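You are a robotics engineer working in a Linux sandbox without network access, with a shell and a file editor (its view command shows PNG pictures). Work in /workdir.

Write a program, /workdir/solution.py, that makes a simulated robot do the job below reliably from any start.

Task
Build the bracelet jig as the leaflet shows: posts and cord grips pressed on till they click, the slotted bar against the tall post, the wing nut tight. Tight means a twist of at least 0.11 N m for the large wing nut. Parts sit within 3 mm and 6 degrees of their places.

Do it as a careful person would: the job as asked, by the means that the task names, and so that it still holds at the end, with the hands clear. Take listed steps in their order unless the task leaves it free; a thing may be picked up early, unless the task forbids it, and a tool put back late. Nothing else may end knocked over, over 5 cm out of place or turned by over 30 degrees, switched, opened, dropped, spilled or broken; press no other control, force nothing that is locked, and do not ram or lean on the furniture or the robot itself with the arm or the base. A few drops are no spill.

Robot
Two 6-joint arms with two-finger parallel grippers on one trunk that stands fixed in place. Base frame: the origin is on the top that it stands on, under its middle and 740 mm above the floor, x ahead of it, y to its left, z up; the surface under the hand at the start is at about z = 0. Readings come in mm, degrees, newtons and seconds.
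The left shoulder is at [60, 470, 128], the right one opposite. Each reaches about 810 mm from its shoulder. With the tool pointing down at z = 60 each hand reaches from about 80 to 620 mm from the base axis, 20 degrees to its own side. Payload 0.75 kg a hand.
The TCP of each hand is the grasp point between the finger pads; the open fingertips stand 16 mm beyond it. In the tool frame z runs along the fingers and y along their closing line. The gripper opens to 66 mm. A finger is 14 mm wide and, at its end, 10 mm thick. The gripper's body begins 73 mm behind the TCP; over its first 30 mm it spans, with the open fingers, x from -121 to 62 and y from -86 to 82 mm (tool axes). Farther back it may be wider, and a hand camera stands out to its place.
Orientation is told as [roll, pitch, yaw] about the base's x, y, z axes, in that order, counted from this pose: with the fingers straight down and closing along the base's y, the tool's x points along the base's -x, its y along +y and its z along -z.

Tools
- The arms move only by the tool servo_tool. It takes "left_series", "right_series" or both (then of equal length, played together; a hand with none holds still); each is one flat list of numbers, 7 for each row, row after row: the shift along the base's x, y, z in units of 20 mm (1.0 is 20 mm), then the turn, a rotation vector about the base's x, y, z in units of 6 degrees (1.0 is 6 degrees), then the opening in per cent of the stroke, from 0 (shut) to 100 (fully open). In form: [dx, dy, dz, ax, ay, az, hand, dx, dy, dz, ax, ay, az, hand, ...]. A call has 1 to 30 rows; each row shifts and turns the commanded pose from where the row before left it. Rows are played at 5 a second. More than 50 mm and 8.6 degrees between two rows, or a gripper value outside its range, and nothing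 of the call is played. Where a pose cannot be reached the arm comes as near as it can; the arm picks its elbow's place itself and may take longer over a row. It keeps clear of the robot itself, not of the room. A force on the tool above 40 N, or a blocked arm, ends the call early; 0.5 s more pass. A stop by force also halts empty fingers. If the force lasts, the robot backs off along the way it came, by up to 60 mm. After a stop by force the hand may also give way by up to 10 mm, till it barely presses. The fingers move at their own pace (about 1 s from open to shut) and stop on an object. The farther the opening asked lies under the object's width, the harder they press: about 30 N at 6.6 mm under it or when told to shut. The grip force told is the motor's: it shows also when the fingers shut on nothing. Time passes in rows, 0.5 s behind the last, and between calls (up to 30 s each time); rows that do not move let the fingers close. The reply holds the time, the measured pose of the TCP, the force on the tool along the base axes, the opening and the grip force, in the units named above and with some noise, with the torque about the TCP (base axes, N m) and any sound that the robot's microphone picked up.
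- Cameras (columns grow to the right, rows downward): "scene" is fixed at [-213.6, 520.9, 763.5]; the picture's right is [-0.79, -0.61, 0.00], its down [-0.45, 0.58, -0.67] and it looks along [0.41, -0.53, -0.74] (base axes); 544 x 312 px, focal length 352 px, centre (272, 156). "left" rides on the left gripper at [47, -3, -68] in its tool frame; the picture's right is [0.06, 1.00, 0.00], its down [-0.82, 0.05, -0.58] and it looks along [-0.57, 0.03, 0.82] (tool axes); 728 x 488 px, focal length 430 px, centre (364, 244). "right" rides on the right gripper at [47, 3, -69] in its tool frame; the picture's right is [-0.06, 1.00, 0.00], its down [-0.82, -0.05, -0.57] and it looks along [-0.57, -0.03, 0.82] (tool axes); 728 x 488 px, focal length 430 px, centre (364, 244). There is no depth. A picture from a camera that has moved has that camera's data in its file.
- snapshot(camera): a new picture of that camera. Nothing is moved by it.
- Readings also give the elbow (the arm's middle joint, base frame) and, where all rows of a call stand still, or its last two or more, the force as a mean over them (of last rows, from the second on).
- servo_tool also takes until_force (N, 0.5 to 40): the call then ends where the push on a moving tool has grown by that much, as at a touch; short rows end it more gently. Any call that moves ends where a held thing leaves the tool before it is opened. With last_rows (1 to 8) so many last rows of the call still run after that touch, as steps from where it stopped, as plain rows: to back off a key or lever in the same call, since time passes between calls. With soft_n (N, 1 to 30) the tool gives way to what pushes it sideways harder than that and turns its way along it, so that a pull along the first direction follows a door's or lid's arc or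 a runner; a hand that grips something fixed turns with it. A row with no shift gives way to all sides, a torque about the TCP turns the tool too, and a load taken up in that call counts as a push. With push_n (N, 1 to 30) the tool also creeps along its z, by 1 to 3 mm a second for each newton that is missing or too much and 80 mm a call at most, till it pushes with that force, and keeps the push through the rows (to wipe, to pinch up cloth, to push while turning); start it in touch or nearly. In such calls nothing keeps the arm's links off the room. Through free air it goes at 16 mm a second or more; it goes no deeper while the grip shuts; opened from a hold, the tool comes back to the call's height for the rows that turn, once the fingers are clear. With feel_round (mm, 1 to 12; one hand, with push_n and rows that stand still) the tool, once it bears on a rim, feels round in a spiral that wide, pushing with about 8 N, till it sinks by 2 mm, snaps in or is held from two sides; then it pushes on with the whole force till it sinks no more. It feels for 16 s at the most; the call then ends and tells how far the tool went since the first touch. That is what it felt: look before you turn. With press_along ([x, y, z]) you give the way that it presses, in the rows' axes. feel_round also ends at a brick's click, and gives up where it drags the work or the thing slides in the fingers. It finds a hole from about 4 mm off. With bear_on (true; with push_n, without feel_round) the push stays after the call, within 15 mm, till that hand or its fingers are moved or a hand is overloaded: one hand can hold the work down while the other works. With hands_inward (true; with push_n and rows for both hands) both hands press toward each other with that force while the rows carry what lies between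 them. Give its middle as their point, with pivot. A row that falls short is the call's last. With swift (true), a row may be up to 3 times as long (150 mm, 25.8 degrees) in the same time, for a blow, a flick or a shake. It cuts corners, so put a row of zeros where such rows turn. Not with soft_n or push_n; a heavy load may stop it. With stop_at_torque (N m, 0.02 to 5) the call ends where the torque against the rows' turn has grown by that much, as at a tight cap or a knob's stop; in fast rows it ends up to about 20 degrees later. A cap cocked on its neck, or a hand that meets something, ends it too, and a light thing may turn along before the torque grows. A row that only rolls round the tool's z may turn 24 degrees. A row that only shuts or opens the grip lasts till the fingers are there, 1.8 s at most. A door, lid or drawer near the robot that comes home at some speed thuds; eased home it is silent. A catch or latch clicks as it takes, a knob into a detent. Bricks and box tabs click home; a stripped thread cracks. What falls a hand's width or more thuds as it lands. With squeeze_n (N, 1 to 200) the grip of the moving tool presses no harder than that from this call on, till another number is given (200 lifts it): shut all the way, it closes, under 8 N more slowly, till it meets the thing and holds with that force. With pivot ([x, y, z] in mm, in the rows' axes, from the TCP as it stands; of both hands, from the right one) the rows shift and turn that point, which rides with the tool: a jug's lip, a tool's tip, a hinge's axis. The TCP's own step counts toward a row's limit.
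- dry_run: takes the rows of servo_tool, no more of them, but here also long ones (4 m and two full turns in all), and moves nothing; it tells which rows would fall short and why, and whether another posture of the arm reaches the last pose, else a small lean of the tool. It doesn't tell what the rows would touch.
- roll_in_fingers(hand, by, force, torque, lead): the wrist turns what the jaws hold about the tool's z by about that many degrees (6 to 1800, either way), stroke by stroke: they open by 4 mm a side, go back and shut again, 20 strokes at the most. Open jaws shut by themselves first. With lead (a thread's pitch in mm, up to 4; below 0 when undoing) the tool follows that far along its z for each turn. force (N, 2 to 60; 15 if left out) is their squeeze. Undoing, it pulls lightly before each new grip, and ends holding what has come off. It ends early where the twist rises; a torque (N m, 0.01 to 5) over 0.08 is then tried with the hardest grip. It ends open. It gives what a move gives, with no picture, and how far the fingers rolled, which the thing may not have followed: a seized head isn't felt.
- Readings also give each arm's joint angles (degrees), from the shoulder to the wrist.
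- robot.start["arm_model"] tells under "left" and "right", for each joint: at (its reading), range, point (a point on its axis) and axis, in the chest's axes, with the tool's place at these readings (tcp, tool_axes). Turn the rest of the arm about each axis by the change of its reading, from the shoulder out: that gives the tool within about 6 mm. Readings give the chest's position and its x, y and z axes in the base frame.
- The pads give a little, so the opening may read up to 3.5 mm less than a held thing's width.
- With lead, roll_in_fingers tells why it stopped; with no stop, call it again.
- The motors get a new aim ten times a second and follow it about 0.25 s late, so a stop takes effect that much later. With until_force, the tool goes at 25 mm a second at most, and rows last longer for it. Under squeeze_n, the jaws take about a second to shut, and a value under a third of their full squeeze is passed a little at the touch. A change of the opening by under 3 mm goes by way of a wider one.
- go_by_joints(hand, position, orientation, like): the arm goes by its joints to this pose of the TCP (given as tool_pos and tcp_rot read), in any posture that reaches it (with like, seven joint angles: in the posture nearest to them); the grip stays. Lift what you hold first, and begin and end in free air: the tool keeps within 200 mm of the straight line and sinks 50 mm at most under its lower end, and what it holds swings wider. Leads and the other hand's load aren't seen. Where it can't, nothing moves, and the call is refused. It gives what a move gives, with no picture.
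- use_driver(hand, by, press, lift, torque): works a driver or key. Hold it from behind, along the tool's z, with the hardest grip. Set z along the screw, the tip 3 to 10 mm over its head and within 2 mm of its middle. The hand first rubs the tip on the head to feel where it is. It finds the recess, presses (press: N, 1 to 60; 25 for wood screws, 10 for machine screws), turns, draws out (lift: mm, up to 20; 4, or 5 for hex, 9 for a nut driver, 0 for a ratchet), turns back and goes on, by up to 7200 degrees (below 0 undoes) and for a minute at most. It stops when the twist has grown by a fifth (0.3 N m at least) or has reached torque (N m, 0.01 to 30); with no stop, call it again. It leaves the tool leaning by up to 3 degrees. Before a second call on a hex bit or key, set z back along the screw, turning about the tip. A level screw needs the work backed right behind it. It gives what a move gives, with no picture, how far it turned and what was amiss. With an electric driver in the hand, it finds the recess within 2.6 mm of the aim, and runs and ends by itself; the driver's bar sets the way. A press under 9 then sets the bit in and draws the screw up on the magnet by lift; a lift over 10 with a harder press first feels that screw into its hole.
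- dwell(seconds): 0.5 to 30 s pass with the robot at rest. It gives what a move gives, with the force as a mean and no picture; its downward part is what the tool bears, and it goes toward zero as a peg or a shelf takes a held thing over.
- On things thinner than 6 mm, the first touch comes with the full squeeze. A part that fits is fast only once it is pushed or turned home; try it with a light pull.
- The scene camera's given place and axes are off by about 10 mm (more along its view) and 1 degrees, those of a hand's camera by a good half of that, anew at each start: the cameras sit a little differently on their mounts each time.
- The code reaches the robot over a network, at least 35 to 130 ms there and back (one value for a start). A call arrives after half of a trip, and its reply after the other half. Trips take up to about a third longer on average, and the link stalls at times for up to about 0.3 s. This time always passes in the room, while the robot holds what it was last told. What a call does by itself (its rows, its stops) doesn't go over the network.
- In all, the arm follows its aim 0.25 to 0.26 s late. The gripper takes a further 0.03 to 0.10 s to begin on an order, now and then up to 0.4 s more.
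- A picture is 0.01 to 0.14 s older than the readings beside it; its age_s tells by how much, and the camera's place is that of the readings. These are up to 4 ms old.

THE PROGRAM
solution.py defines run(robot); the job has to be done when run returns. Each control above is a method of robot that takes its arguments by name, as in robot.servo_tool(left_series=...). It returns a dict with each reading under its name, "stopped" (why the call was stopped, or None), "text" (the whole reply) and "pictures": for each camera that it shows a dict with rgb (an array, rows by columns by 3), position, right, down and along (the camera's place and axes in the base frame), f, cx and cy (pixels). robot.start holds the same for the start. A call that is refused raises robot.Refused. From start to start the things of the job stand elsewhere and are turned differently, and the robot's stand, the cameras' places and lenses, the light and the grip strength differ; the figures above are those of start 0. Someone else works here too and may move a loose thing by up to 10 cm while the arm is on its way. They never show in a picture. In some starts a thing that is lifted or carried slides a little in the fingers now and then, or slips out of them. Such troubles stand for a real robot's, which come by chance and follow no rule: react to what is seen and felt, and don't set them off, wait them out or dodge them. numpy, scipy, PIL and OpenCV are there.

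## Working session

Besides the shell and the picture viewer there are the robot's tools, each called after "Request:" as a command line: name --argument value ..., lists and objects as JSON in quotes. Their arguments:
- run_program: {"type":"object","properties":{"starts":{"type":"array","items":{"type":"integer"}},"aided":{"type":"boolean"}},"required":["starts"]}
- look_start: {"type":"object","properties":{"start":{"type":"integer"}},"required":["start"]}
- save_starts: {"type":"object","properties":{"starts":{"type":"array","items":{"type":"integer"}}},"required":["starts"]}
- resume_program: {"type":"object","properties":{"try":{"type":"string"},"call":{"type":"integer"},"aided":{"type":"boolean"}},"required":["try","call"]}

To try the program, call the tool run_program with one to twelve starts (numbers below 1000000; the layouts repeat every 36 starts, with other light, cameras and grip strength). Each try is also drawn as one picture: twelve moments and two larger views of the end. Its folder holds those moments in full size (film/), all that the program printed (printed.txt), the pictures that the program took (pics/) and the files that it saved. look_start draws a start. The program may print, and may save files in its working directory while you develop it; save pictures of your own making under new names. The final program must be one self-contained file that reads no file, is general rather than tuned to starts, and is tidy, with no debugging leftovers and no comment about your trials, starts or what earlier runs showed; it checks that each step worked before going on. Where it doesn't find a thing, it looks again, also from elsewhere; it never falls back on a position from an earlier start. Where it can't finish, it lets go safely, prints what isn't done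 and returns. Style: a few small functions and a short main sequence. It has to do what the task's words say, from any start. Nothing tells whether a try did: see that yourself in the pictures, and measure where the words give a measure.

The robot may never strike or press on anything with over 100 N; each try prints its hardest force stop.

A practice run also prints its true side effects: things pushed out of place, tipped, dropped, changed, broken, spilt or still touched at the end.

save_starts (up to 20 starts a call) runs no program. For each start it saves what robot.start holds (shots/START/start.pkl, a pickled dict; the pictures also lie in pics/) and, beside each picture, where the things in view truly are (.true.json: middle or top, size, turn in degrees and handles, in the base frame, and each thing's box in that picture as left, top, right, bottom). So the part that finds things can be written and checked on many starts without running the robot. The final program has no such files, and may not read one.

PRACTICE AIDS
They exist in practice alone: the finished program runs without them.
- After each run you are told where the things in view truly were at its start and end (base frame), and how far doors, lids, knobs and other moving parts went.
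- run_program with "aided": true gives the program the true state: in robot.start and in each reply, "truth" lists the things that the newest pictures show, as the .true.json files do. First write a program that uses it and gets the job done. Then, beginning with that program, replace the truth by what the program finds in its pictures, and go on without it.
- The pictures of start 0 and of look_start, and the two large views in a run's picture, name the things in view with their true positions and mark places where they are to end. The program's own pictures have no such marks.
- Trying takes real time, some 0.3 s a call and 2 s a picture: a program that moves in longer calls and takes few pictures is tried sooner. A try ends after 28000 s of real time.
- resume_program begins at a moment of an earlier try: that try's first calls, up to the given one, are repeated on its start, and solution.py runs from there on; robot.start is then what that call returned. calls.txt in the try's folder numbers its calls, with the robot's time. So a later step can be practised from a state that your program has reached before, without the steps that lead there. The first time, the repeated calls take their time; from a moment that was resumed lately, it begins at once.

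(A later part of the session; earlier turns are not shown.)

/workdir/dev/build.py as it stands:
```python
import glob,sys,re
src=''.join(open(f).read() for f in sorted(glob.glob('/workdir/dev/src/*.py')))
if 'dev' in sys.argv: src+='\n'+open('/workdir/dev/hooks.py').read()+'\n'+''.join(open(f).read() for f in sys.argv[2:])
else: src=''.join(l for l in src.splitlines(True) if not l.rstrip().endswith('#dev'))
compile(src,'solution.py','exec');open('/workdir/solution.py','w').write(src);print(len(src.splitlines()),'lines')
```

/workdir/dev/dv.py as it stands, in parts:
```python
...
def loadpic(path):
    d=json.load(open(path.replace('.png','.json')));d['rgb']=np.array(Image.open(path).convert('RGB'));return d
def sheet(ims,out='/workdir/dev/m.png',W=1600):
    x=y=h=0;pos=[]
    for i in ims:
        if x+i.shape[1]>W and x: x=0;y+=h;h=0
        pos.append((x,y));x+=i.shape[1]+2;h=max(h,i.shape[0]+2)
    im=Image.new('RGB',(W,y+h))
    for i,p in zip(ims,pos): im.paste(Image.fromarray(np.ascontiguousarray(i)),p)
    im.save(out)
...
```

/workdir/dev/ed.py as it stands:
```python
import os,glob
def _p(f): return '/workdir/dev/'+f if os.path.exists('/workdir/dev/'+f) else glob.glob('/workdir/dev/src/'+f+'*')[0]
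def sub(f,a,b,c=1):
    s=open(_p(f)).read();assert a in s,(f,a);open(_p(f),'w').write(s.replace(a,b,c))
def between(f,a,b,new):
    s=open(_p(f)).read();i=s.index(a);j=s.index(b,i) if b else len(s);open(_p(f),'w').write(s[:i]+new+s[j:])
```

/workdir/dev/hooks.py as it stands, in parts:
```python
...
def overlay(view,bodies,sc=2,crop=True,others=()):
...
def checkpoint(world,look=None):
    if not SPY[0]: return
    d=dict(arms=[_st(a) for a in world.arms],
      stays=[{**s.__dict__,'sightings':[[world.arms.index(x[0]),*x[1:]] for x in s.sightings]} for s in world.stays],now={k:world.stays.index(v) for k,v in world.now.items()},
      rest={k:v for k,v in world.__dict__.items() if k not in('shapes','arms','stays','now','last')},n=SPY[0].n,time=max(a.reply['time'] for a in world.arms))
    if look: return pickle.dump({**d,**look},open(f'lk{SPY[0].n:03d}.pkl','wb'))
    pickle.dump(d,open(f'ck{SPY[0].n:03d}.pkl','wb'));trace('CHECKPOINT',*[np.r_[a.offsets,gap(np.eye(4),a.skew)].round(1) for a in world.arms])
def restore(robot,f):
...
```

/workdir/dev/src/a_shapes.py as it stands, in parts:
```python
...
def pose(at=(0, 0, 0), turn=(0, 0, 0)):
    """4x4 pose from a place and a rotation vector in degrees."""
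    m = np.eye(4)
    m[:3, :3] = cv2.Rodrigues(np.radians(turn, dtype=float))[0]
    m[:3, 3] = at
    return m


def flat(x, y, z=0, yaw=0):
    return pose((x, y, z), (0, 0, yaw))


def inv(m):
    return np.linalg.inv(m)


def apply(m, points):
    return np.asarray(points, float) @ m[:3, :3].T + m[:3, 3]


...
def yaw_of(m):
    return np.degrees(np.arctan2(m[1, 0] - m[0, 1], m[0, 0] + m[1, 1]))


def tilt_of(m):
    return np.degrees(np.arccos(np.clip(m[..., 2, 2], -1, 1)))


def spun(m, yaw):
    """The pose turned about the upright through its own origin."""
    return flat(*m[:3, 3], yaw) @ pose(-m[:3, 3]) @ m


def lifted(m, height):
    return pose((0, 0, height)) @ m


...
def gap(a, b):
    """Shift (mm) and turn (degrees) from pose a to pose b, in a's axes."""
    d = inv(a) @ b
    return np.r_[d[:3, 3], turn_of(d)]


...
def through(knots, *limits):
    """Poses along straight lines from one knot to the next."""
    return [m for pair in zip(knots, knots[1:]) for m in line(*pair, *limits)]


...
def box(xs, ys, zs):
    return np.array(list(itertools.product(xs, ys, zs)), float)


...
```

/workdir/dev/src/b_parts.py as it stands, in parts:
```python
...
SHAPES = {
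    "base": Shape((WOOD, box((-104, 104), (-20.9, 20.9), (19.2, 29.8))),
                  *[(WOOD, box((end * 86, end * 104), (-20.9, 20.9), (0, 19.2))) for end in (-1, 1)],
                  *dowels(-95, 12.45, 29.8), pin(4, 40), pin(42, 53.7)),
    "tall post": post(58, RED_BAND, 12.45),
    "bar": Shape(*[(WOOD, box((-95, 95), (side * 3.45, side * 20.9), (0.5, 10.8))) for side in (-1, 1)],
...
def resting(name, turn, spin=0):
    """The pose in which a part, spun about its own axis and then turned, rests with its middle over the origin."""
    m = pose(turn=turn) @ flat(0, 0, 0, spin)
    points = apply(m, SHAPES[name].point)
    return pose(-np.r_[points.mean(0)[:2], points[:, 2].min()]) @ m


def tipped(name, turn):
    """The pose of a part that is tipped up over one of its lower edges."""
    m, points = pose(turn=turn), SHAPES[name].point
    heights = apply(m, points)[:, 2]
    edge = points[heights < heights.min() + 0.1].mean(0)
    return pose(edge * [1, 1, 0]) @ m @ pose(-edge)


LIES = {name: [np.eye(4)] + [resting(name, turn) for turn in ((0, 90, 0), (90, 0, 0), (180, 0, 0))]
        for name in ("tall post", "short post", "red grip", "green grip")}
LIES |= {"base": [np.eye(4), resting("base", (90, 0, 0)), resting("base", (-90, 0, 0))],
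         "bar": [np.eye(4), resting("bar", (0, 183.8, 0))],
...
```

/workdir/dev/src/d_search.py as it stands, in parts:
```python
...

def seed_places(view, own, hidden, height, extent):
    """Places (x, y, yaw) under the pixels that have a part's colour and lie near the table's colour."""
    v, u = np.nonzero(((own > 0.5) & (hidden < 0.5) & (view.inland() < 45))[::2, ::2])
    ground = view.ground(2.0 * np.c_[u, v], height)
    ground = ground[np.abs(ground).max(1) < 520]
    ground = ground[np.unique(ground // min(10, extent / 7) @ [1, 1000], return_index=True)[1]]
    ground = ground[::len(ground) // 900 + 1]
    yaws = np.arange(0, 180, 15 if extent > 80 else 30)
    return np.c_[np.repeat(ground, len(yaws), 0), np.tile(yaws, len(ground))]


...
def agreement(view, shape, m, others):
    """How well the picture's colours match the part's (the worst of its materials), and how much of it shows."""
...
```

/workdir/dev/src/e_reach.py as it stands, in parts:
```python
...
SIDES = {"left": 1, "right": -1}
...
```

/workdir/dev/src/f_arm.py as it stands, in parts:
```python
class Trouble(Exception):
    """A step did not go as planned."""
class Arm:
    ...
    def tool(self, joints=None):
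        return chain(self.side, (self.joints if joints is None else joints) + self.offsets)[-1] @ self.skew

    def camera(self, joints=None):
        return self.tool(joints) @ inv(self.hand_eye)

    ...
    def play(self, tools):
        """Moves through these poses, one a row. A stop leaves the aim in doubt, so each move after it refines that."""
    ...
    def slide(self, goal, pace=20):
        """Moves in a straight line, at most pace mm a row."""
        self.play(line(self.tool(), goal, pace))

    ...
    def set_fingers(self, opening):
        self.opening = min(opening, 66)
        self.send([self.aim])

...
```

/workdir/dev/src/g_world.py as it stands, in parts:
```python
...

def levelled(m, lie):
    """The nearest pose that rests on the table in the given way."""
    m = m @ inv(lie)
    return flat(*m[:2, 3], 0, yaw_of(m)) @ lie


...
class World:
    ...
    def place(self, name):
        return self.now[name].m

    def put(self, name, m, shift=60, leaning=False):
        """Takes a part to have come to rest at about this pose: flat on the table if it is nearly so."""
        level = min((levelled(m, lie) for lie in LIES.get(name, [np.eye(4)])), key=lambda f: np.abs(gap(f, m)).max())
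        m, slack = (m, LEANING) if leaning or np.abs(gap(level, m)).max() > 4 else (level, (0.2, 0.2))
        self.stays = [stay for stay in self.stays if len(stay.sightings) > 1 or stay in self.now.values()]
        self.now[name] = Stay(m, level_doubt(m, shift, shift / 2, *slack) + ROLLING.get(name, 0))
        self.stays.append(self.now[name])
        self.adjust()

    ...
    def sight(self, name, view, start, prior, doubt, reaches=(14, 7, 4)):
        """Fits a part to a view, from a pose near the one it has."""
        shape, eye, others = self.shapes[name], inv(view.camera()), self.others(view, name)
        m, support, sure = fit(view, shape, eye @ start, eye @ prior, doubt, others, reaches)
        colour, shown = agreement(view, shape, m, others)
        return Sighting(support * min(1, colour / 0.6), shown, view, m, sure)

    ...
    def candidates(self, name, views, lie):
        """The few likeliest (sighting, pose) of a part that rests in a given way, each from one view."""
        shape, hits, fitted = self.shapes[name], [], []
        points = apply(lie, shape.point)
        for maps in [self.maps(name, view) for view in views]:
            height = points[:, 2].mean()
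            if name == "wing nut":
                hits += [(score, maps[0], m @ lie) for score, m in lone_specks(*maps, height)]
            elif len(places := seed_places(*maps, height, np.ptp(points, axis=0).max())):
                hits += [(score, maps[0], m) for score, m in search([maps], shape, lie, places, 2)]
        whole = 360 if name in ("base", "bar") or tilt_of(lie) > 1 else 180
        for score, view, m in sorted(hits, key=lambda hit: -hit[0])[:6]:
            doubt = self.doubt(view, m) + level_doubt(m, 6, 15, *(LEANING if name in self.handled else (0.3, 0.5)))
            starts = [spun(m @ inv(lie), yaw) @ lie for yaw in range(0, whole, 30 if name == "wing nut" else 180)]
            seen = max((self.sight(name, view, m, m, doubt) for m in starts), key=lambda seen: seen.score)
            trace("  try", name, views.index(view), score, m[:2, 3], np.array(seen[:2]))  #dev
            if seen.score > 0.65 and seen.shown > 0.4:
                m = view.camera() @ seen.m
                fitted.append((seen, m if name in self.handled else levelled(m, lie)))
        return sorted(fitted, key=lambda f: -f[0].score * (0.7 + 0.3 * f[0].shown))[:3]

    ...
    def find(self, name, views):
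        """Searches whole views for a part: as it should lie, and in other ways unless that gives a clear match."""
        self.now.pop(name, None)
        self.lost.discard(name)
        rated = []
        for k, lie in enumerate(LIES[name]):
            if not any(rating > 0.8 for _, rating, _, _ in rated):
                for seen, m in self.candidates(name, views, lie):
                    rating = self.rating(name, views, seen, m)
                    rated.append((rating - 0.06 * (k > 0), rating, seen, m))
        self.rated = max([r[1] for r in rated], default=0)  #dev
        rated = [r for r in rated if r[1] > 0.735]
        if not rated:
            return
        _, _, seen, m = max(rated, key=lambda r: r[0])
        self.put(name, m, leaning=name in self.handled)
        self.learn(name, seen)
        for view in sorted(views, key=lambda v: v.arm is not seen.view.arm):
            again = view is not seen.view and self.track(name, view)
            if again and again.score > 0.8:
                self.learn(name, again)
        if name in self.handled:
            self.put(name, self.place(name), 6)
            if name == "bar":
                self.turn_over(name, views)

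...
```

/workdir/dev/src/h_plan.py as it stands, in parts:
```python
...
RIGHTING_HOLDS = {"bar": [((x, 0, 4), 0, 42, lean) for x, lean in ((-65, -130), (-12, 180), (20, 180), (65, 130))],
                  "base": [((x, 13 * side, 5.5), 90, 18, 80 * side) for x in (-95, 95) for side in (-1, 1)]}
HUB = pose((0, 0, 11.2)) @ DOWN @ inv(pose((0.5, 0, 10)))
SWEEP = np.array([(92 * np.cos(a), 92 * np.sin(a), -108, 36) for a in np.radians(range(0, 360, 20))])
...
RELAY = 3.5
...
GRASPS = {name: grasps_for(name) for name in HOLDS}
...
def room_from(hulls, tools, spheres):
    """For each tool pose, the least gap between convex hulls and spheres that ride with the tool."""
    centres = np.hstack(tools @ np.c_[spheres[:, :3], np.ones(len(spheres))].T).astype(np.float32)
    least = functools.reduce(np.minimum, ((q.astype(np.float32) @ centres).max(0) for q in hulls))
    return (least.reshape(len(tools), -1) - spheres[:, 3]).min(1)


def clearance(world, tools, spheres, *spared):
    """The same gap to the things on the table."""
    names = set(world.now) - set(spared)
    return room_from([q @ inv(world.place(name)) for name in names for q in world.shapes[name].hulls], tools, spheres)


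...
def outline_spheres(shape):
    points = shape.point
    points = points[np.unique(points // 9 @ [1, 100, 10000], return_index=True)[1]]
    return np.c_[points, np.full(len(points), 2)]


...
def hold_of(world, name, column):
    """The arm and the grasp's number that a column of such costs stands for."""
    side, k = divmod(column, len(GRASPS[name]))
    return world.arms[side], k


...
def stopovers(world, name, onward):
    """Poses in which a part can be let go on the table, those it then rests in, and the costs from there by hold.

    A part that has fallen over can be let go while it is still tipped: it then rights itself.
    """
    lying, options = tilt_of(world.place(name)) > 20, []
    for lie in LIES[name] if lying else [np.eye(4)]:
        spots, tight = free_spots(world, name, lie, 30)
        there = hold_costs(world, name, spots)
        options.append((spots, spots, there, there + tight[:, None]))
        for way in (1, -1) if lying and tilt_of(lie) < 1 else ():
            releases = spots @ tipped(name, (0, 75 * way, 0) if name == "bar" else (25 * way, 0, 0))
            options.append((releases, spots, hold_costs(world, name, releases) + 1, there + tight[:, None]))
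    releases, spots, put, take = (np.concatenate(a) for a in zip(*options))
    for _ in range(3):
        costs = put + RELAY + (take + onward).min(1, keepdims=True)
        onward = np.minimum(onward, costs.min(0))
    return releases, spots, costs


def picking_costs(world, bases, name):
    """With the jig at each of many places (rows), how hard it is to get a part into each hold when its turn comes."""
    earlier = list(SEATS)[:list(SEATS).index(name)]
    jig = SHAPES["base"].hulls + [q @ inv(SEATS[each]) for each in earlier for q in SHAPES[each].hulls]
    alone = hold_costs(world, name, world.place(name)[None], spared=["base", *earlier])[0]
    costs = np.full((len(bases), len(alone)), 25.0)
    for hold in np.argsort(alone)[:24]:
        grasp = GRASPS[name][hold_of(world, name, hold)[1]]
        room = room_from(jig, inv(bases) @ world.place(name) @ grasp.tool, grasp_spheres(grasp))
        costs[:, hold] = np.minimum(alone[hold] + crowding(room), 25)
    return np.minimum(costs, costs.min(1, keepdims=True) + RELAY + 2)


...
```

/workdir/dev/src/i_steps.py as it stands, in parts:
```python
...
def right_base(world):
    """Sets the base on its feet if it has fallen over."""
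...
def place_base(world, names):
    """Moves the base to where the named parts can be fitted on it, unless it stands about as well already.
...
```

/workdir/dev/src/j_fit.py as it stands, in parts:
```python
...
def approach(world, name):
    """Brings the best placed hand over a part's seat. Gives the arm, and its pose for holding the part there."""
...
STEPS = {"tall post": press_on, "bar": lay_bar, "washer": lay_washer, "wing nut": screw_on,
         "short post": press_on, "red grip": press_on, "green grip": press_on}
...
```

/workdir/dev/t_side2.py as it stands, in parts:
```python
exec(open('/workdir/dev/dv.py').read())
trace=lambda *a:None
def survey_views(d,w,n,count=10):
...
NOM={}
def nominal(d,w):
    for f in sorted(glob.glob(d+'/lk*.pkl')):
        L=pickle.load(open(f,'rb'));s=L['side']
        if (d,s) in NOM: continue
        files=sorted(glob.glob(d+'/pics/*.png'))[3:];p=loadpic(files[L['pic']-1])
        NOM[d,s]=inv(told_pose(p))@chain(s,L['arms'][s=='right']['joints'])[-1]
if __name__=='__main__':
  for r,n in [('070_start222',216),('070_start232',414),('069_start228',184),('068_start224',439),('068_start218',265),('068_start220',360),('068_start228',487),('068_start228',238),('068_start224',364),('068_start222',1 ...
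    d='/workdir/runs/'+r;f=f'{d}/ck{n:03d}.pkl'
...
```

```bash
cd /workdir/dev; python3 t_320.py > o1.txt 2>&1 &
cd /workdir/dev; sleep 3; python3 - <<'E'
from ed import *
sub('g_','''            if not any(rating > 0.8 for _, rating, _, _ in rated):
                for seen, m in self.candidates(name, views, lie):
                    rating = self.rating(name, views, seen, m)
                    rated.append((rating - 0.06 * (k > 0), rating, seen, m))
''','''            for seen, m in self.candidates(name, views, lie):
                rating = self.rating(name, views, seen, m)
                rated.append((rating - 0.06 * (k > 0), rating, seen, m))
            if k == 0 and any(rating > 0.8 for _, rating, _, _ in rated):
                break
''')
sub('h_','''    return np.minimum(costs, costs.min(1, keepdims=True) + RELAY + 2)
''','''    bridged = room_from(jig, inv(bases) @ lifted(world.place(name), 18), outline_spheres(SHAPES[name])) < 0
    return np.minimum(costs, costs.min(1, keepdims=True) + RELAY + 2) + 50 * bridged[:, None]
''')
sub('h_','''((x, 13 * side, 5.5), 90, 18, 80 * side)''','''((x, 14 * side, 5), 90, 18, 75 * side)''')
sub('h_','''tipped(name, (0, 75 * way, 0) if name == "bar" else (25 * way, 0, 0))''','''tipped(name, np.multiply(RIGHTING_TIPS.get(name, (25, 0, 0)), way))''')
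sub('h_','''HUB = pose(''','''RIGHTING_TIPS = {"bar": (0, 75, 0), "base": (20, 0, 0)}
HUB = pose(''')
E
python3 t_320.py > o2.txt 2>&1; wait; cat o1.txt; echo; cat o2.txt
```

```text
  rating base [220.83 181.91  21.72] 89.56 [0.83 0.72]
  rating base [220.15 182.22  21.96] 88.75 [0.72]
  rating base [220.63 181.52  22.27] 89.42 [0.64 0.72]
post at [246.02  72.57  20.9 ]
  rating base [176.73 144.39  22.17] 79.83 [0.76 0.32 0.6 ]
  rating base [178.57 140.22  27.81] 82.24 [0.78 0.82 0.32 0.61]
  rating base [176.4  144.2   19.94] 81.81 [0.75 0.82 0.33 0.6 ]
  rating base [170.99  92.41  32.03] 98.14 [0.82 0.66 0.4  0.6 ]
  rating base [177.54  94.51  32.11] 97.67 [0.72 0.63 0.39 0.6 ]
  rating base [163.73  95.43  31.31] 100.22 [0.64 0.4  0.6 ]
post at [86.9  76.54 31.26]
  rating base [133.04 -82.74  24.11] 88.85 [0.77 0.45 0.57]
  rating base [142.08 -84.52  23.43] 90.91 [0.65 0.   0.57]
  rating base [141.54 -83.76  23.52] 89.78 [0.64 0.   0.57]
  rating base [ 158.6  -129.2    20.44] 89.28 [0.77 0.54 0.62]
  rating base [ 157.28 -130.49   21.36] 90.2 [0.73 0.54 0.63]
post at None

  rating base [220.83 181.91  21.72] 89.56 [0.83 0.72]
  rating base [220.15 182.22  21.96] 88.75 [0.72]
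  rating base [220.63 181.52  22.27] 89.42 [0.64 0.72]
post at [246.02  72.57  20.9 ]
  rating base [176.73 144.39  22.17] 79.83 [0.76 0.32 0.6 ]
  rating base [178.57 140.22  27.81] 82.24 [0.78 0.82 0.32 0.61]
  rating base [176.4  144.2   19.94] 81.81 [0.75 0.82 0.33 0.6 ]
  rating base [170.99  92.41  32.03] 98.14 [0.82 0.66 0.4  0.6 ]
  rating base [177.54  94.51  32.11] 97.67 [0.72 0.63 0.39 0.6 ]
  rating base [163.73  95.43  31.31] 100.22 [0.64 0.4  0.6 ]
post at [86.9  76.54 31.26]
  rating base [133.04 -82.74  24.11] 88.85 [0.77 0.45 0.57]
  rating base [142.08 -84.52  23.43] 90.91 [0.65 0.   0.57]
  rating base [141.54 -83.76  23.52] 89.78 [0.64 0.   0.57]
  rating base [ 158.6  -129.2    20.44] 89.28 [0.77 0.54 0.62]
  rating base [ 157.28 -130.49   21.36] 90.2 [0.73 0.54 0.63]
post at None
```

```bash
cd /workdir/dev; cat >> t_320.py <<'E'
    if 'base' in w.now: IM=globals().get('IM',[])+[cv2.resize(overlay(v,[(w.shapes['base'],inv(v.camera())@w.place('base'))],1,False),None,fx=.54,fy=.54,interpolation=cv2.INTER_AREA) for v in V if agreement(v,w.shapes['base'],inv(v.camera())@w.place('base'),[])[1]>.35][:4]
sheet(IM)
E
python3 t_320.py | tail -1
```

```text
post at None
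```

View /workdir/dev/m.png

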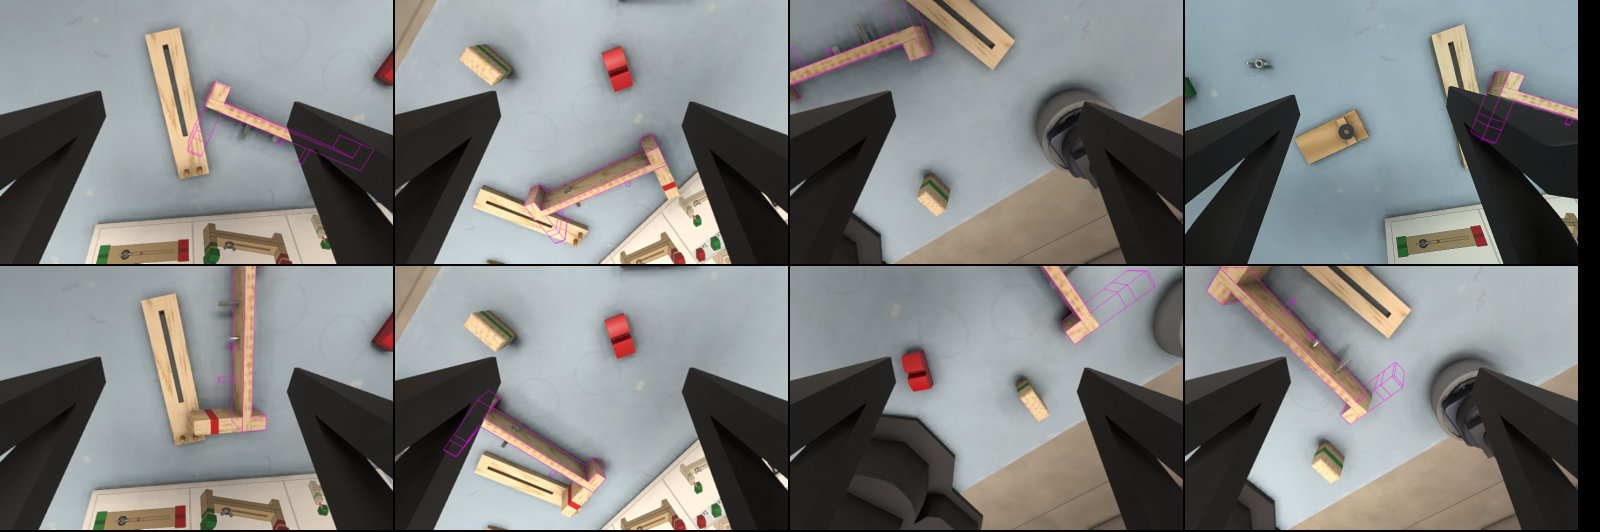

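```bash
cd /workdir/dev; grep -n "levelled" src/*.py; python3 - <<'E'
from ed import *
sub('g_','''def levelled(m, lie):
    """The nearest pose that rests on the table in the given way."""
    m = m @ inv(lie)
    return flat(*m[:2, 3], 0, yaw_of(m)) @ lie
''','''def levelled(name, m):
    """The nearest pose in which a part rests on the table."""
    rests = [flat(*(m @ inv(lie))[:2, 3], 0, yaw_of(m @ inv(lie))) @ lie for lie in LIES.get(name, [np.eye(4)])]
    return min(rests, key=lambda rest: np.abs(gap(rest, m)).max())
''')
sub('g_','''        level = min((levelled(m, lie) for lie in LIES.get(name, [np.eye(4)])), key=lambda f: np.abs(gap(f, m)).max())
''','''        level = levelled(name, m)
''')
sub('g_','levelled(m, lie)))','levelled(name, m)))')
sub('g_','''        points = apply(lie, shape.point)
        for maps''','''        points, whole = apply(lie, shape.point), 360 if name in ("base", "bar") or tilt_of(lie) > 1 else 180
        for maps''')
sub('g_','''seed_places(*maps, height, np.ptp(points, axis=0).max())):''','''seed_places(*maps, height, np.ptp(points, axis=0).max(), 45 < tilt_of(lie) < 135)):''')
sub('g_','''        whole = 360 if name in ("base", "bar") or tilt_of(lie) > 1 else 180
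        for score''','''        for score''')
sub('g_','''            seen = max((self.sight(name, view, m, m, doubt) for m in starts), key=lambda seen: seen.score)
''','''            if name == "base" and tilt_of(lie) > 1:
                starts[1] = m @ flat(0, 0, 0, 180)
            seen = max((self.sight(name, view, m, m, doubt) for m in starts), key=lambda seen: seen.score)
''')
sub('d_','def seed_places(view, own, hidden, height, extent):','def seed_places(view, own, hidden, height, extent, lopsided):')
sub('d_','np.arange(0, 180, 15','np.arange(0, 360 if lopsided else 180, 15')
E
time python3 t_320.py
```

```text
src/g_world.py:21:def levelled(m, lie):
src/g_world.py:48:        level = min((levelled(m, lie) for lie in LIES.get(name, [np.eye(4)])), key=lambda f: np.abs(gap(f, m)).max())
src/g_world.py:176:                fitted.append((seen, m if name in self.handled else levelled(m, lie)))
src/i_steps.py:98:    """The pose, levelled and raised if the fingers would reach under the table, and how low they were."""
  rating base [219.74 182.44  22.63] 88.91 [0.94]
  rating base [220.84 181.56  22.97] 89.5 [0.84 0.94]
  rating base [219.74 182.43  22.62] 88.91 [0.94]
  rating base [220.95 181.83  21.81] 89.44 [0.85 0.94]
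  rating base [220.97 181.85  21.  ] 89.07 [0.79 0.94]
post at [308.59 252.11  20.9 ]
  rating base [190.58 130.76 -22.87] 12.42 [0.61 0.38 0.3  0.44]
  rating base [175.89 144.13  21.06] 81.73 [0.88 0.92 0.89]
  rating base [175.52 143.65  20.95] 80.7 [0.87 0.92 0.93]
  rating base [168.32 141.57  24.2 ] 81.69 [0.77 0.84 0.33 0.61]
  rating base [175.44 143.98  21.42] 81.86 [0.89 0.89 0.93]
  rating base [175.9  144.12  21.06] 81.73 [0.89 0.92 0.9 ]
  rating base [175.53 143.64  20.94] 80.7 [0.87 0.92 0.93]
post at [275.52  92.39  31.06]
  rating base [ 157.84 -129.86   23.06] 90.18 [0.9  0.96 0.96 0.94]
  rating base [ 157.23 -130.24   23.  ] 90.11 [0.9  0.96 0.94 0.93]
  rating base [ 158.18 -129.91   21.61] 89.44 [0.89 0.95 0.94 0.93]
  rating base [ 157.83 -129.86   23.06] 90.17 [0.9  0.96 0.96 0.94]
  rating base [ 157.21 -130.22   23.03] 90.05 [0.9  0.95 0.94 0.93]
  rating base [ 158.18 -129.88   21.58] 89.43 [0.89 0.95 0.94 0.93]
post at [230.01 -43.21  20.9 ]
real	1m2.760s
user	0m59.671s
sys	0m2.782s
```

View /workdir/dev/m.png

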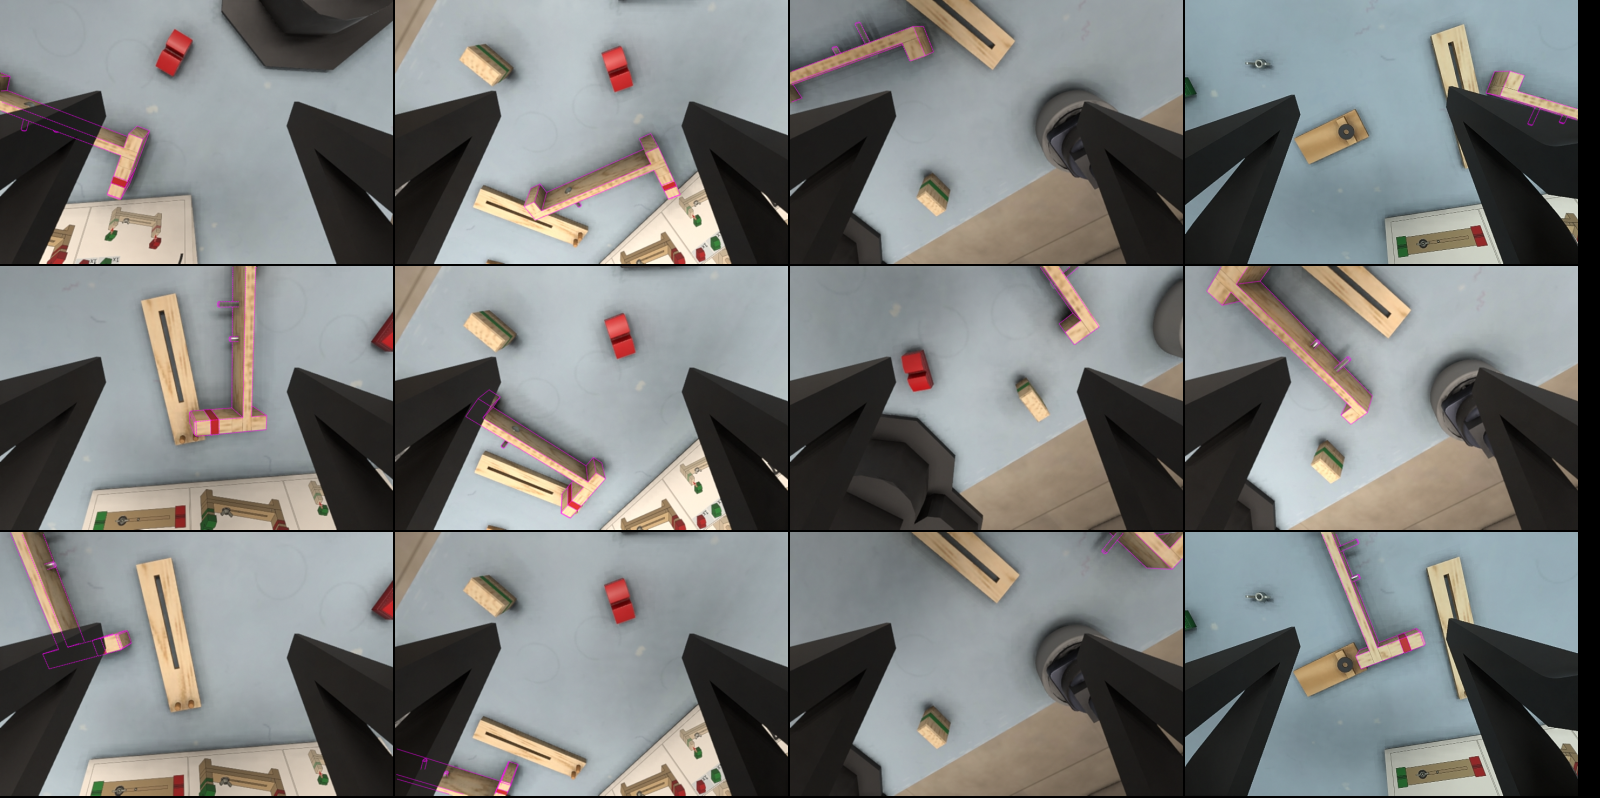

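```bash
cd /workdir/dev; python3 - <<'E'
from ed import *
sub('g_','''seed_places(*maps, height, np.ptp(points, axis=0).max(), 45 < tilt_of(lie) < 135)):''','''seed_places(*maps, height, np.ptp(points, axis=0).max())):''')
sub('d_','def seed_places(view, own, hidden, height, extent, lopsided):','def seed_places(view, own, hidden, height, extent):')
sub('d_','np.arange(0, 360 if lopsided else 180, 15','np.arange(0, 180, 15')
sub('g_','''        points, whole = apply(lie, shape.point), 360 if name in ("base", "bar") or tilt_of(lie) > 1 else 180
''','''        points = apply(lie, shape.point)
''')
sub('g_','''        for score, view, m in sorted(hits''','''        whole = 360 if name in ("base", "bar") or tilt_of(lie) > 1 else 180
        for score, view, m in sorted(hits''')
E
python3 t_320.py > o1.txt 2>&1 &
grep -E "TROUBLE|found base" ../runs/066_start208/trace.txt | cut -c1-100; ls ../runs/066_start208/ck*; wait; cat o1.txt
```

```text
[28] found base [ 93.06   0.86   0.04 -89.97   0.03] 0.87
[31] TROUBLE the base is not where it was
[63] found base [127.6   68.9    0.   -90.66   0.  ] 0.95
[77] TROUBLE the right arm was stopped: stopped in row 10 (right hand): the held thing left the tool
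[109] found base False 0.69
[136] found base False 0.7
[163] found base False 0.71
[163] TROUBLE not found: base
../runs/066_start208/ck028.pkl
../runs/066_start208/ck031.pkl
../runs/066_start208/ck063.pkl
../runs/066_start208/ck077.pkl
../runs/066_start208/ck163.pkl
  rating base [219.73 182.44  22.65] 88.91 [0.94]
  rating base [220.84 181.56  22.97] 89.5 [0.84 0.94]
  rating base [221.05 181.87  20.83] 88.88 [0.79 0.94]
  rating base [266.75 163.89  27.64] 90.36 [0.65 0.62]
post at [308.59 252.1   20.9 ]
  rating base [175.4  143.94  21.58] 81.88 [0.89 0.9  0.93]
  rating base [175.88 144.12  21.11] 81.75 [0.88 0.92 0.9 ]
  rating base [175.56 143.63  21.  ] 80.71 [0.87 0.92 0.93]
  rating base [170.75  92.6   32.  ] 98.12 [0.82 0.66 0.39 0.6 ]
  rating base [177.45  94.63  32.4 ] 97.63 [0.72 0.63 0.39 0.6 ]
  rating base [159.87  95.65  31.86] 100.26 [0.66 0.39 0.6 ]
post at [275.54  92.38  31.06]
  rating base [132.01 -82.85  24.3 ] 88.76 [0.84 0.72 0.61 0.63]
  rating base [139.83 -85.7   24.63] 91.17 [0.65 0.   0.57]
  rating base [141.65 -83.62  24.35] 89.81 [0.64 0.   0.57]
  rating base [ 157.82 -129.85   23.06] 90.19 [0.9  0.96 0.96 0.94]
  rating base [ 157.28 -130.24   22.85] 90.1 [0.89 0.96 0.94 0.93]
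  rating base [ 158.21 -129.82   21.56] 89.46 [0.89 0.95 0.94 0.93]
post at [230.01 -43.21  20.9 ]
```

```bash
cd /workdir/dev; cat > t_208.py <<'E'
exec(open('/workdir/dev/t_side2.py').read().split("if __name__")[0])
d='/workdir/runs/066_start208';w=restore(None,d+'/ck163.pkl');nominal(d,w)
for s in SIDES:
    if (d,s) not in NOM:
        a=w.arms[s=='right'];p=loadpic(sorted(glob.glob(d+f'/pics/*_{s}.png'))[-1]);print('nominal from start',s);NOM[d,s]=inv(pose((47,3*(-SIDES[s]),-68)))if 0 else a.hand_eye
V=survey_views(d,w,163,30)
def trace(*a):
    if 'rating' in a[0] or 'try' in a[0]: print(*[np.round(x,2) if not isinstance(x,str) else x for x in a])
w.find('base',V);print('base' in w.now and (w.place('base')[:3,3],tilt_of(w.place('base'))))
m=w.place('base') if 'base' in w.now else flat(60,-20)
sheet([cv2.resize(overlay(v,[(w.shapes['base'],inv(v.camera())@m)] if 'base' in w.now else [],1,False),None,fx=.54,fy=.54,interpolation=cv2.INTER_AREA) for v in V if agreement(v,w.shapes['base'],inv(v.camera())@m,[])[1]>.35][:8])
E
python3 t_208.py
```

```text
nominal from start left
  try base 20 0.59 [70.75  8.88] [0.68 0.62]
  try base 4 0.59 [74.96 12.62] [0.67 1.  ]
  try base 9 0.57 [69.4  16.33] [0.69 0.99]
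  try base 24 0.56 [72.39 24.47] [0.76 0.67]
  try base 19 0.56 [69.78 14.93] [0.77 0.75]
  try base 22 0.53 [72.61 -9.83] [0.68 0.88]
  rating base [74.35 17.52  6.3 ] 2.63 [0.73 0.65 0.67 0.67 0.6  0.69 0.4 ]
  rating base [74.21 15.27 -2.93] 14.24 [0.68 0.58 0.6  0.73 0.61 0.74 0.69 0.49]
  rating base [68.18 26.31 -6.63] 5.08 [0.71 0.69 0.69 0.71 0.72 0.59 0.52]
  try base 13 0.4 [60.41 -4.57] [0.5 0.4]
  try base 15 0.39 [261.48  55.74] [0.56 0.51]
  try base 2 0.36 [159.64  38.17] [0.44 0.63]
  try base 18 0.36 [53.03 20.63] [0.56 0.36]
  try base 14 0.36 [57.79 12.88] [0.42 1.  ]
  try base 19 0.35 [53.93 14.11] [0.49 0.73]
  try base 13 0.36 [108.77 -22.08] [0.45 0.3 ]
  try base 20 0.34 [103.16  27.03] [0.38 0.72]
  try base 18 0.33 [101.65  32.64] [0.49 0.43]
  try base 15 0.33 [272.83   6.62] [0.43 0.6 ]
  try base 29 0.31 [84.89 16.44] [0.55 0.59]
  try base 4 0.3 [85.98 37.79] [0.41 0.98]
False
```

View /workdir/dev/m.png

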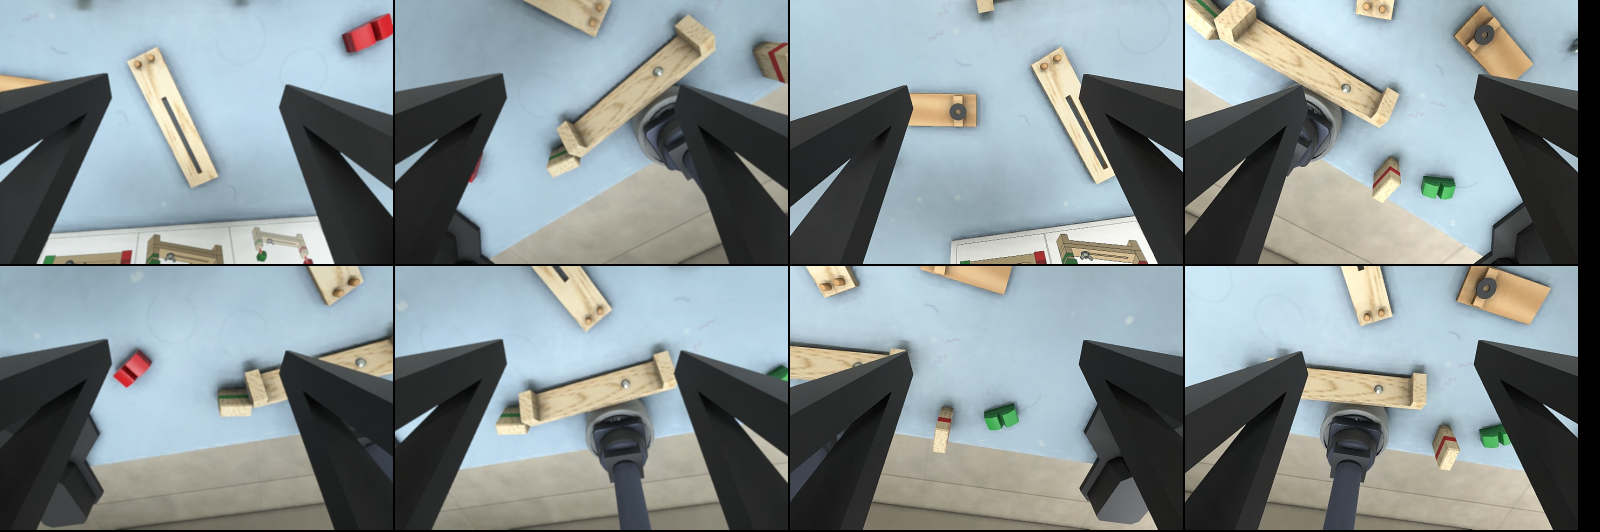

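```bash
cd /workdir/dev; python3 - <<'E'
from ed import *
sub('b_','''[np.eye(4), resting("base", (90, 0, 0)), resting("base", (-90, 0, 0))],''','''[np.eye(4)] + [resting("base", turn) for turn in ((90, 0, 0), (-90, 0, 0), (0, 185, 0))],''')
sub('h_','''[((x, 14 * side, 5), 90, 18, 75 * side) for x in (-95, 95) for side in (-1, 1)]''','''[((x, 14 * y, 5), 90, 18, lean * y) for x, y, lean in box((-95, 95), (-1, 1), (75, 135))]''')
sub('g_','''            if name == "base" and tilt_of(lie) > 1:''','''            if name == "base" and abs(tilt_of(lie) - 90) < 1:''')
E
cat >> t_208.py <<'E'
def shift(world,name,hold,release,place):
    a,k=hold_of(world,name,hold);g=GRASPS[name][k]
    print('shift',a.side,k,'lean pick',round(180-tilt_of(world.place(name)@g.tool)),'release',round(180-tilt_of(release@g.tool)),place[:3,3],round(tilt_of(place)));world.put(name,place,15)
t=time.time()
try: right_base(w)
except Trouble as e: print(e)
print(time.time()-t)
E
python3 t_208.py | grep -v try
```

```text
nominal from start left
  rating base [74.35 17.52  6.3 ] 2.63 [0.73 0.65 0.67 0.67 0.6  0.69 0.4 ]
  rating base [74.21 15.27 -2.93] 14.24 [0.68 0.58 0.6  0.73 0.61 0.74 0.69 0.49]
  rating base [68.18 26.31 -6.63] 5.08 [0.71 0.69 0.69 0.71 0.72 0.59 0.52]
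  rating base [79.95 20.56 42.89] 157.67 [0.77 0.78 0.94 0.75 0.88 0.67 0.9 ]
  rating base [81.08 41.06 53.7 ] 165.37 [0.68 0.77 0.63 0.73 0.64 0.75 0.84]
  rating base [64.15 52.75 34.04] 174.67 [0.68 0.63 0.64 0.53 0.77 0.62]
(array([88.18, 20.59, 38.9 ]), np.float64(132.98613514373176))
shift right 45 lean pick 2 release 45 [214.65 118.5   20.9 ] 90
shift left 43 lean pick 15 release 55 [210. 180.   0.] 0
2.6120223999023438
```

```bash
cd /workdir/dev; python3 - <<'E'
from ed import *
sub('b_','''[np.eye(4)] + [resting("base", turn) for turn in ((90, 0, 0), (-90, 0, 0), (0, 185, 0))],''','''[np.eye(4)] + [resting("base", (roll, 0, 0)) for roll in (90, -90, 131, -131, 180)],''')
sub('g_','''            if name == "base" and abs(tilt_of(lie) - 90) < 1:''','''            if name == "base":''')
sub('g_','''                starts[1] = m @ flat(0, 0, 0, 180)''','''                starts = [m, m @ flat(0, 0, 0, 180)]''')
E
python3 t_320.py > o1.txt 2>&1 &
python3 t_208.py | grep -v try; wait; grep post o1.txt; sed -n '/def candidates/,/def rating/p' src/g_world.py
```

```text
nominal from start left
  rating base [74.35 17.52  6.3 ] 2.63 [0.73 0.65 0.67 0.67 0.6  0.69 0.4 ]
  rating base [74.21 15.27 -2.93] 14.24 [0.68 0.58 0.6  0.73 0.61 0.74 0.69 0.49]
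  rating base [68.18 26.31 -6.63] 5.08 [0.71 0.69 0.69 0.71 0.72 0.59 0.52]
  rating base [87.57 19.41 37.51] 130.97 [0.94 0.9  0.89 0.97 0.88 0.91 0.94]
  rating base [93.17 21.58 42.25] 130.51 [0.9  0.94 0.89 0.95 0.88 0.91 0.85]
  rating base [87.41 20.21 37.63] 130.99 [0.92 0.9  0.95 0.89 0.87 0.91 0.84]
  rating base [72.72 21.   40.64] 171.76 [0.73 0.69 0.7  0.69 0.82 0.66 0.58]
  rating base [74.21  8.34 44.55] 169.99 [0.72 0.73 0.77 0.7  0.8  0.72 0.8 ]
  rating base [75.95 19.96 47.73] 173.35 [0.67 0.75 0.69 0.81 0.71 0.79 0.55]
(array([89.4 , 21.51, 38.73]), np.float64(131.0))
shift right 45 lean pick 4 release 45 [214.65 118.5   20.9 ] 90
shift left 43 lean pick 15 release 55 [210. 180.   0.] 0
3.501271963119507
post at [308.59 252.1   20.9 ]
post at [275.54  92.38  31.06]
post at [230.01 -43.21  20.9 ]
    def candidates(self, name, views, lie):
        """The few likeliest (sighting, pose) of a part that rests in a given way, each from one view."""
        shape, hits, fitted = self.shapes[name], [], []
        points = apply(lie, shape.point)
        for maps in [self.maps(name, view) for view in views]:
            height = points[:, 2].mean()
            if name == "wing nut":
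                hits += [(score, maps[0], m @ lie) for score, m in lone_specks(*maps, height)]
            elif len(places := seed_places(*maps, height, np.ptp(points, axis=0).max())):
                hits += [(score, maps[0], m) for score, m in search([maps], shape, lie, places, 2)]
        whole = 360 if name in ("base", "bar") or tilt_of(lie) > 1 else 180
        for score, view, m in sorted(hits, key=lambda hit: -hit[0])[:6]:
            doubt = self.doubt(view, m) + level_doubt(m, 6, 15, *(LEANING if name in self.handled else (0.3, 0.5)))
            starts = [spun(m @ inv(lie), yaw) @ lie for yaw in range(0, whole, 30 if name == "wing nut" else 180)]
            if name == "base":
                starts = [m, m @ flat(0, 0, 0, 180)]
            seen = max((self.sight(name, view, m, m, doubt) for m in starts), key=lambda seen: seen.score)
            trace("  try", name, views.index(view), score, m[:2, 3], np.array(seen[:2]))  #dev
            if seen.score > 0.65 and seen.shown > 0.4:
                m = view.camera() @ seen.m
                fitted.append((seen, m if name in self.handled else levelled(name, m)))
        return sorted(fitted, key=lambda f: -f[0].score * (0.7 + 0.3 * f[0].shown))[:3]

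    def rating(self, name, views, seen, m):
```

```bash
cd /workdir/dev; python3 - <<'E'
from ed import *
sub('g_','''        whole = 360 if name in ("base", "bar") or tilt_of(lie) > 1 else 180
''','''        yaws = range(0, 360 if name == "bar" or tilt_of(lie) > 1 else 180, 30 if name == "wing nut" else 180)
''')
sub('g_','''            starts = [spun(m @ inv(lie), yaw) @ lie for yaw in range(0, whole, 30 if name == "wing nut" else 180)]
            if name == "base":
                starts = [m, m @ flat(0, 0, 0, 180)]
''','''            starts = [m, m @ flat(0, 0, 0, 180)] if name == "base" else [spun(m @ inv(lie), yaw) @ lie for yaw in yaws]
''')
E
cat > t_br.py <<'E'
exec(open('/workdir/dev/dv.py').read())
def shift(world,name,hold,release,place): print('shift',name,place[:2,3],yaw_of(place))
for r in ('070_start230','070_start222','070_start226'):
    w=restore(None,f'/workdir/runs/{r}/ck028.pkl');b=w.place('bar')
    w.put('base',b@flat(-45,10,0,80),5);print(r,w.place('base')[:2,3]);place_base(w,list(STEPS))
E
python3 t_br.py
cat > x_top.py <<'E'

_po=press_on
def first(world,name):
    _po(world,name)
    if not world.__dict__.get('did'):
        world.did=1;arm,hold=approach(world,name);world.done.append(name);B=world.place('base')
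        s=max((1,-1),key=lambda s:clearance(world,(B@flat(0,s*55,0))[None],outline_spheres(world.shapes['base']),'base')[0])
        T=lambda y,z:B@flat(0,y,z)@hold
        arm.set_fingers(0);arm.play(through([arm.tool(),T(-s*42,45),T(-s*42,14)]));arm.slide(T(s*22,12),pace=8);arm.slide(T(s*22,70))
        raise Trouble('test: pushed')
STEPS['tall post']=first
class Enough(BaseException): pass
def _stop(world,name): raise Enough
STEPS['bar']=_stop
def attempt(task,world,times):
    bad=0
    for _ in range(14):
        try: return task(world)
        except Enough: print('up again');return
        except Exception as trouble:
            trace("TROUBLE", trouble if isinstance(trouble, Trouble) else __import__("traceback").format_exc());print(str(trouble)[:44],end='; ')
            world.troubled=1;checkpoint(world);del world.troubled
            bad+=('test' not in str(trouble))*(1+5*('not found' in str(trouble) or 'no way' in str(trouble)))
            if bad>2: return
E
python3 build.py dev x_top.py
```

```text
070_start230 [260.86 173.57]
workplace 68.3 20.5 257
shift base [110. -90.] -90.00000000000001
070_start222 [239.16 188.71]
workplace 82.1 21.52 176
shift base [160.   0.] -30.00000000000003
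070_start226 [211.72 188.11]
workplace 78.75 16.85 262
shift base [210. -30.] 0.0
1828 lines
```

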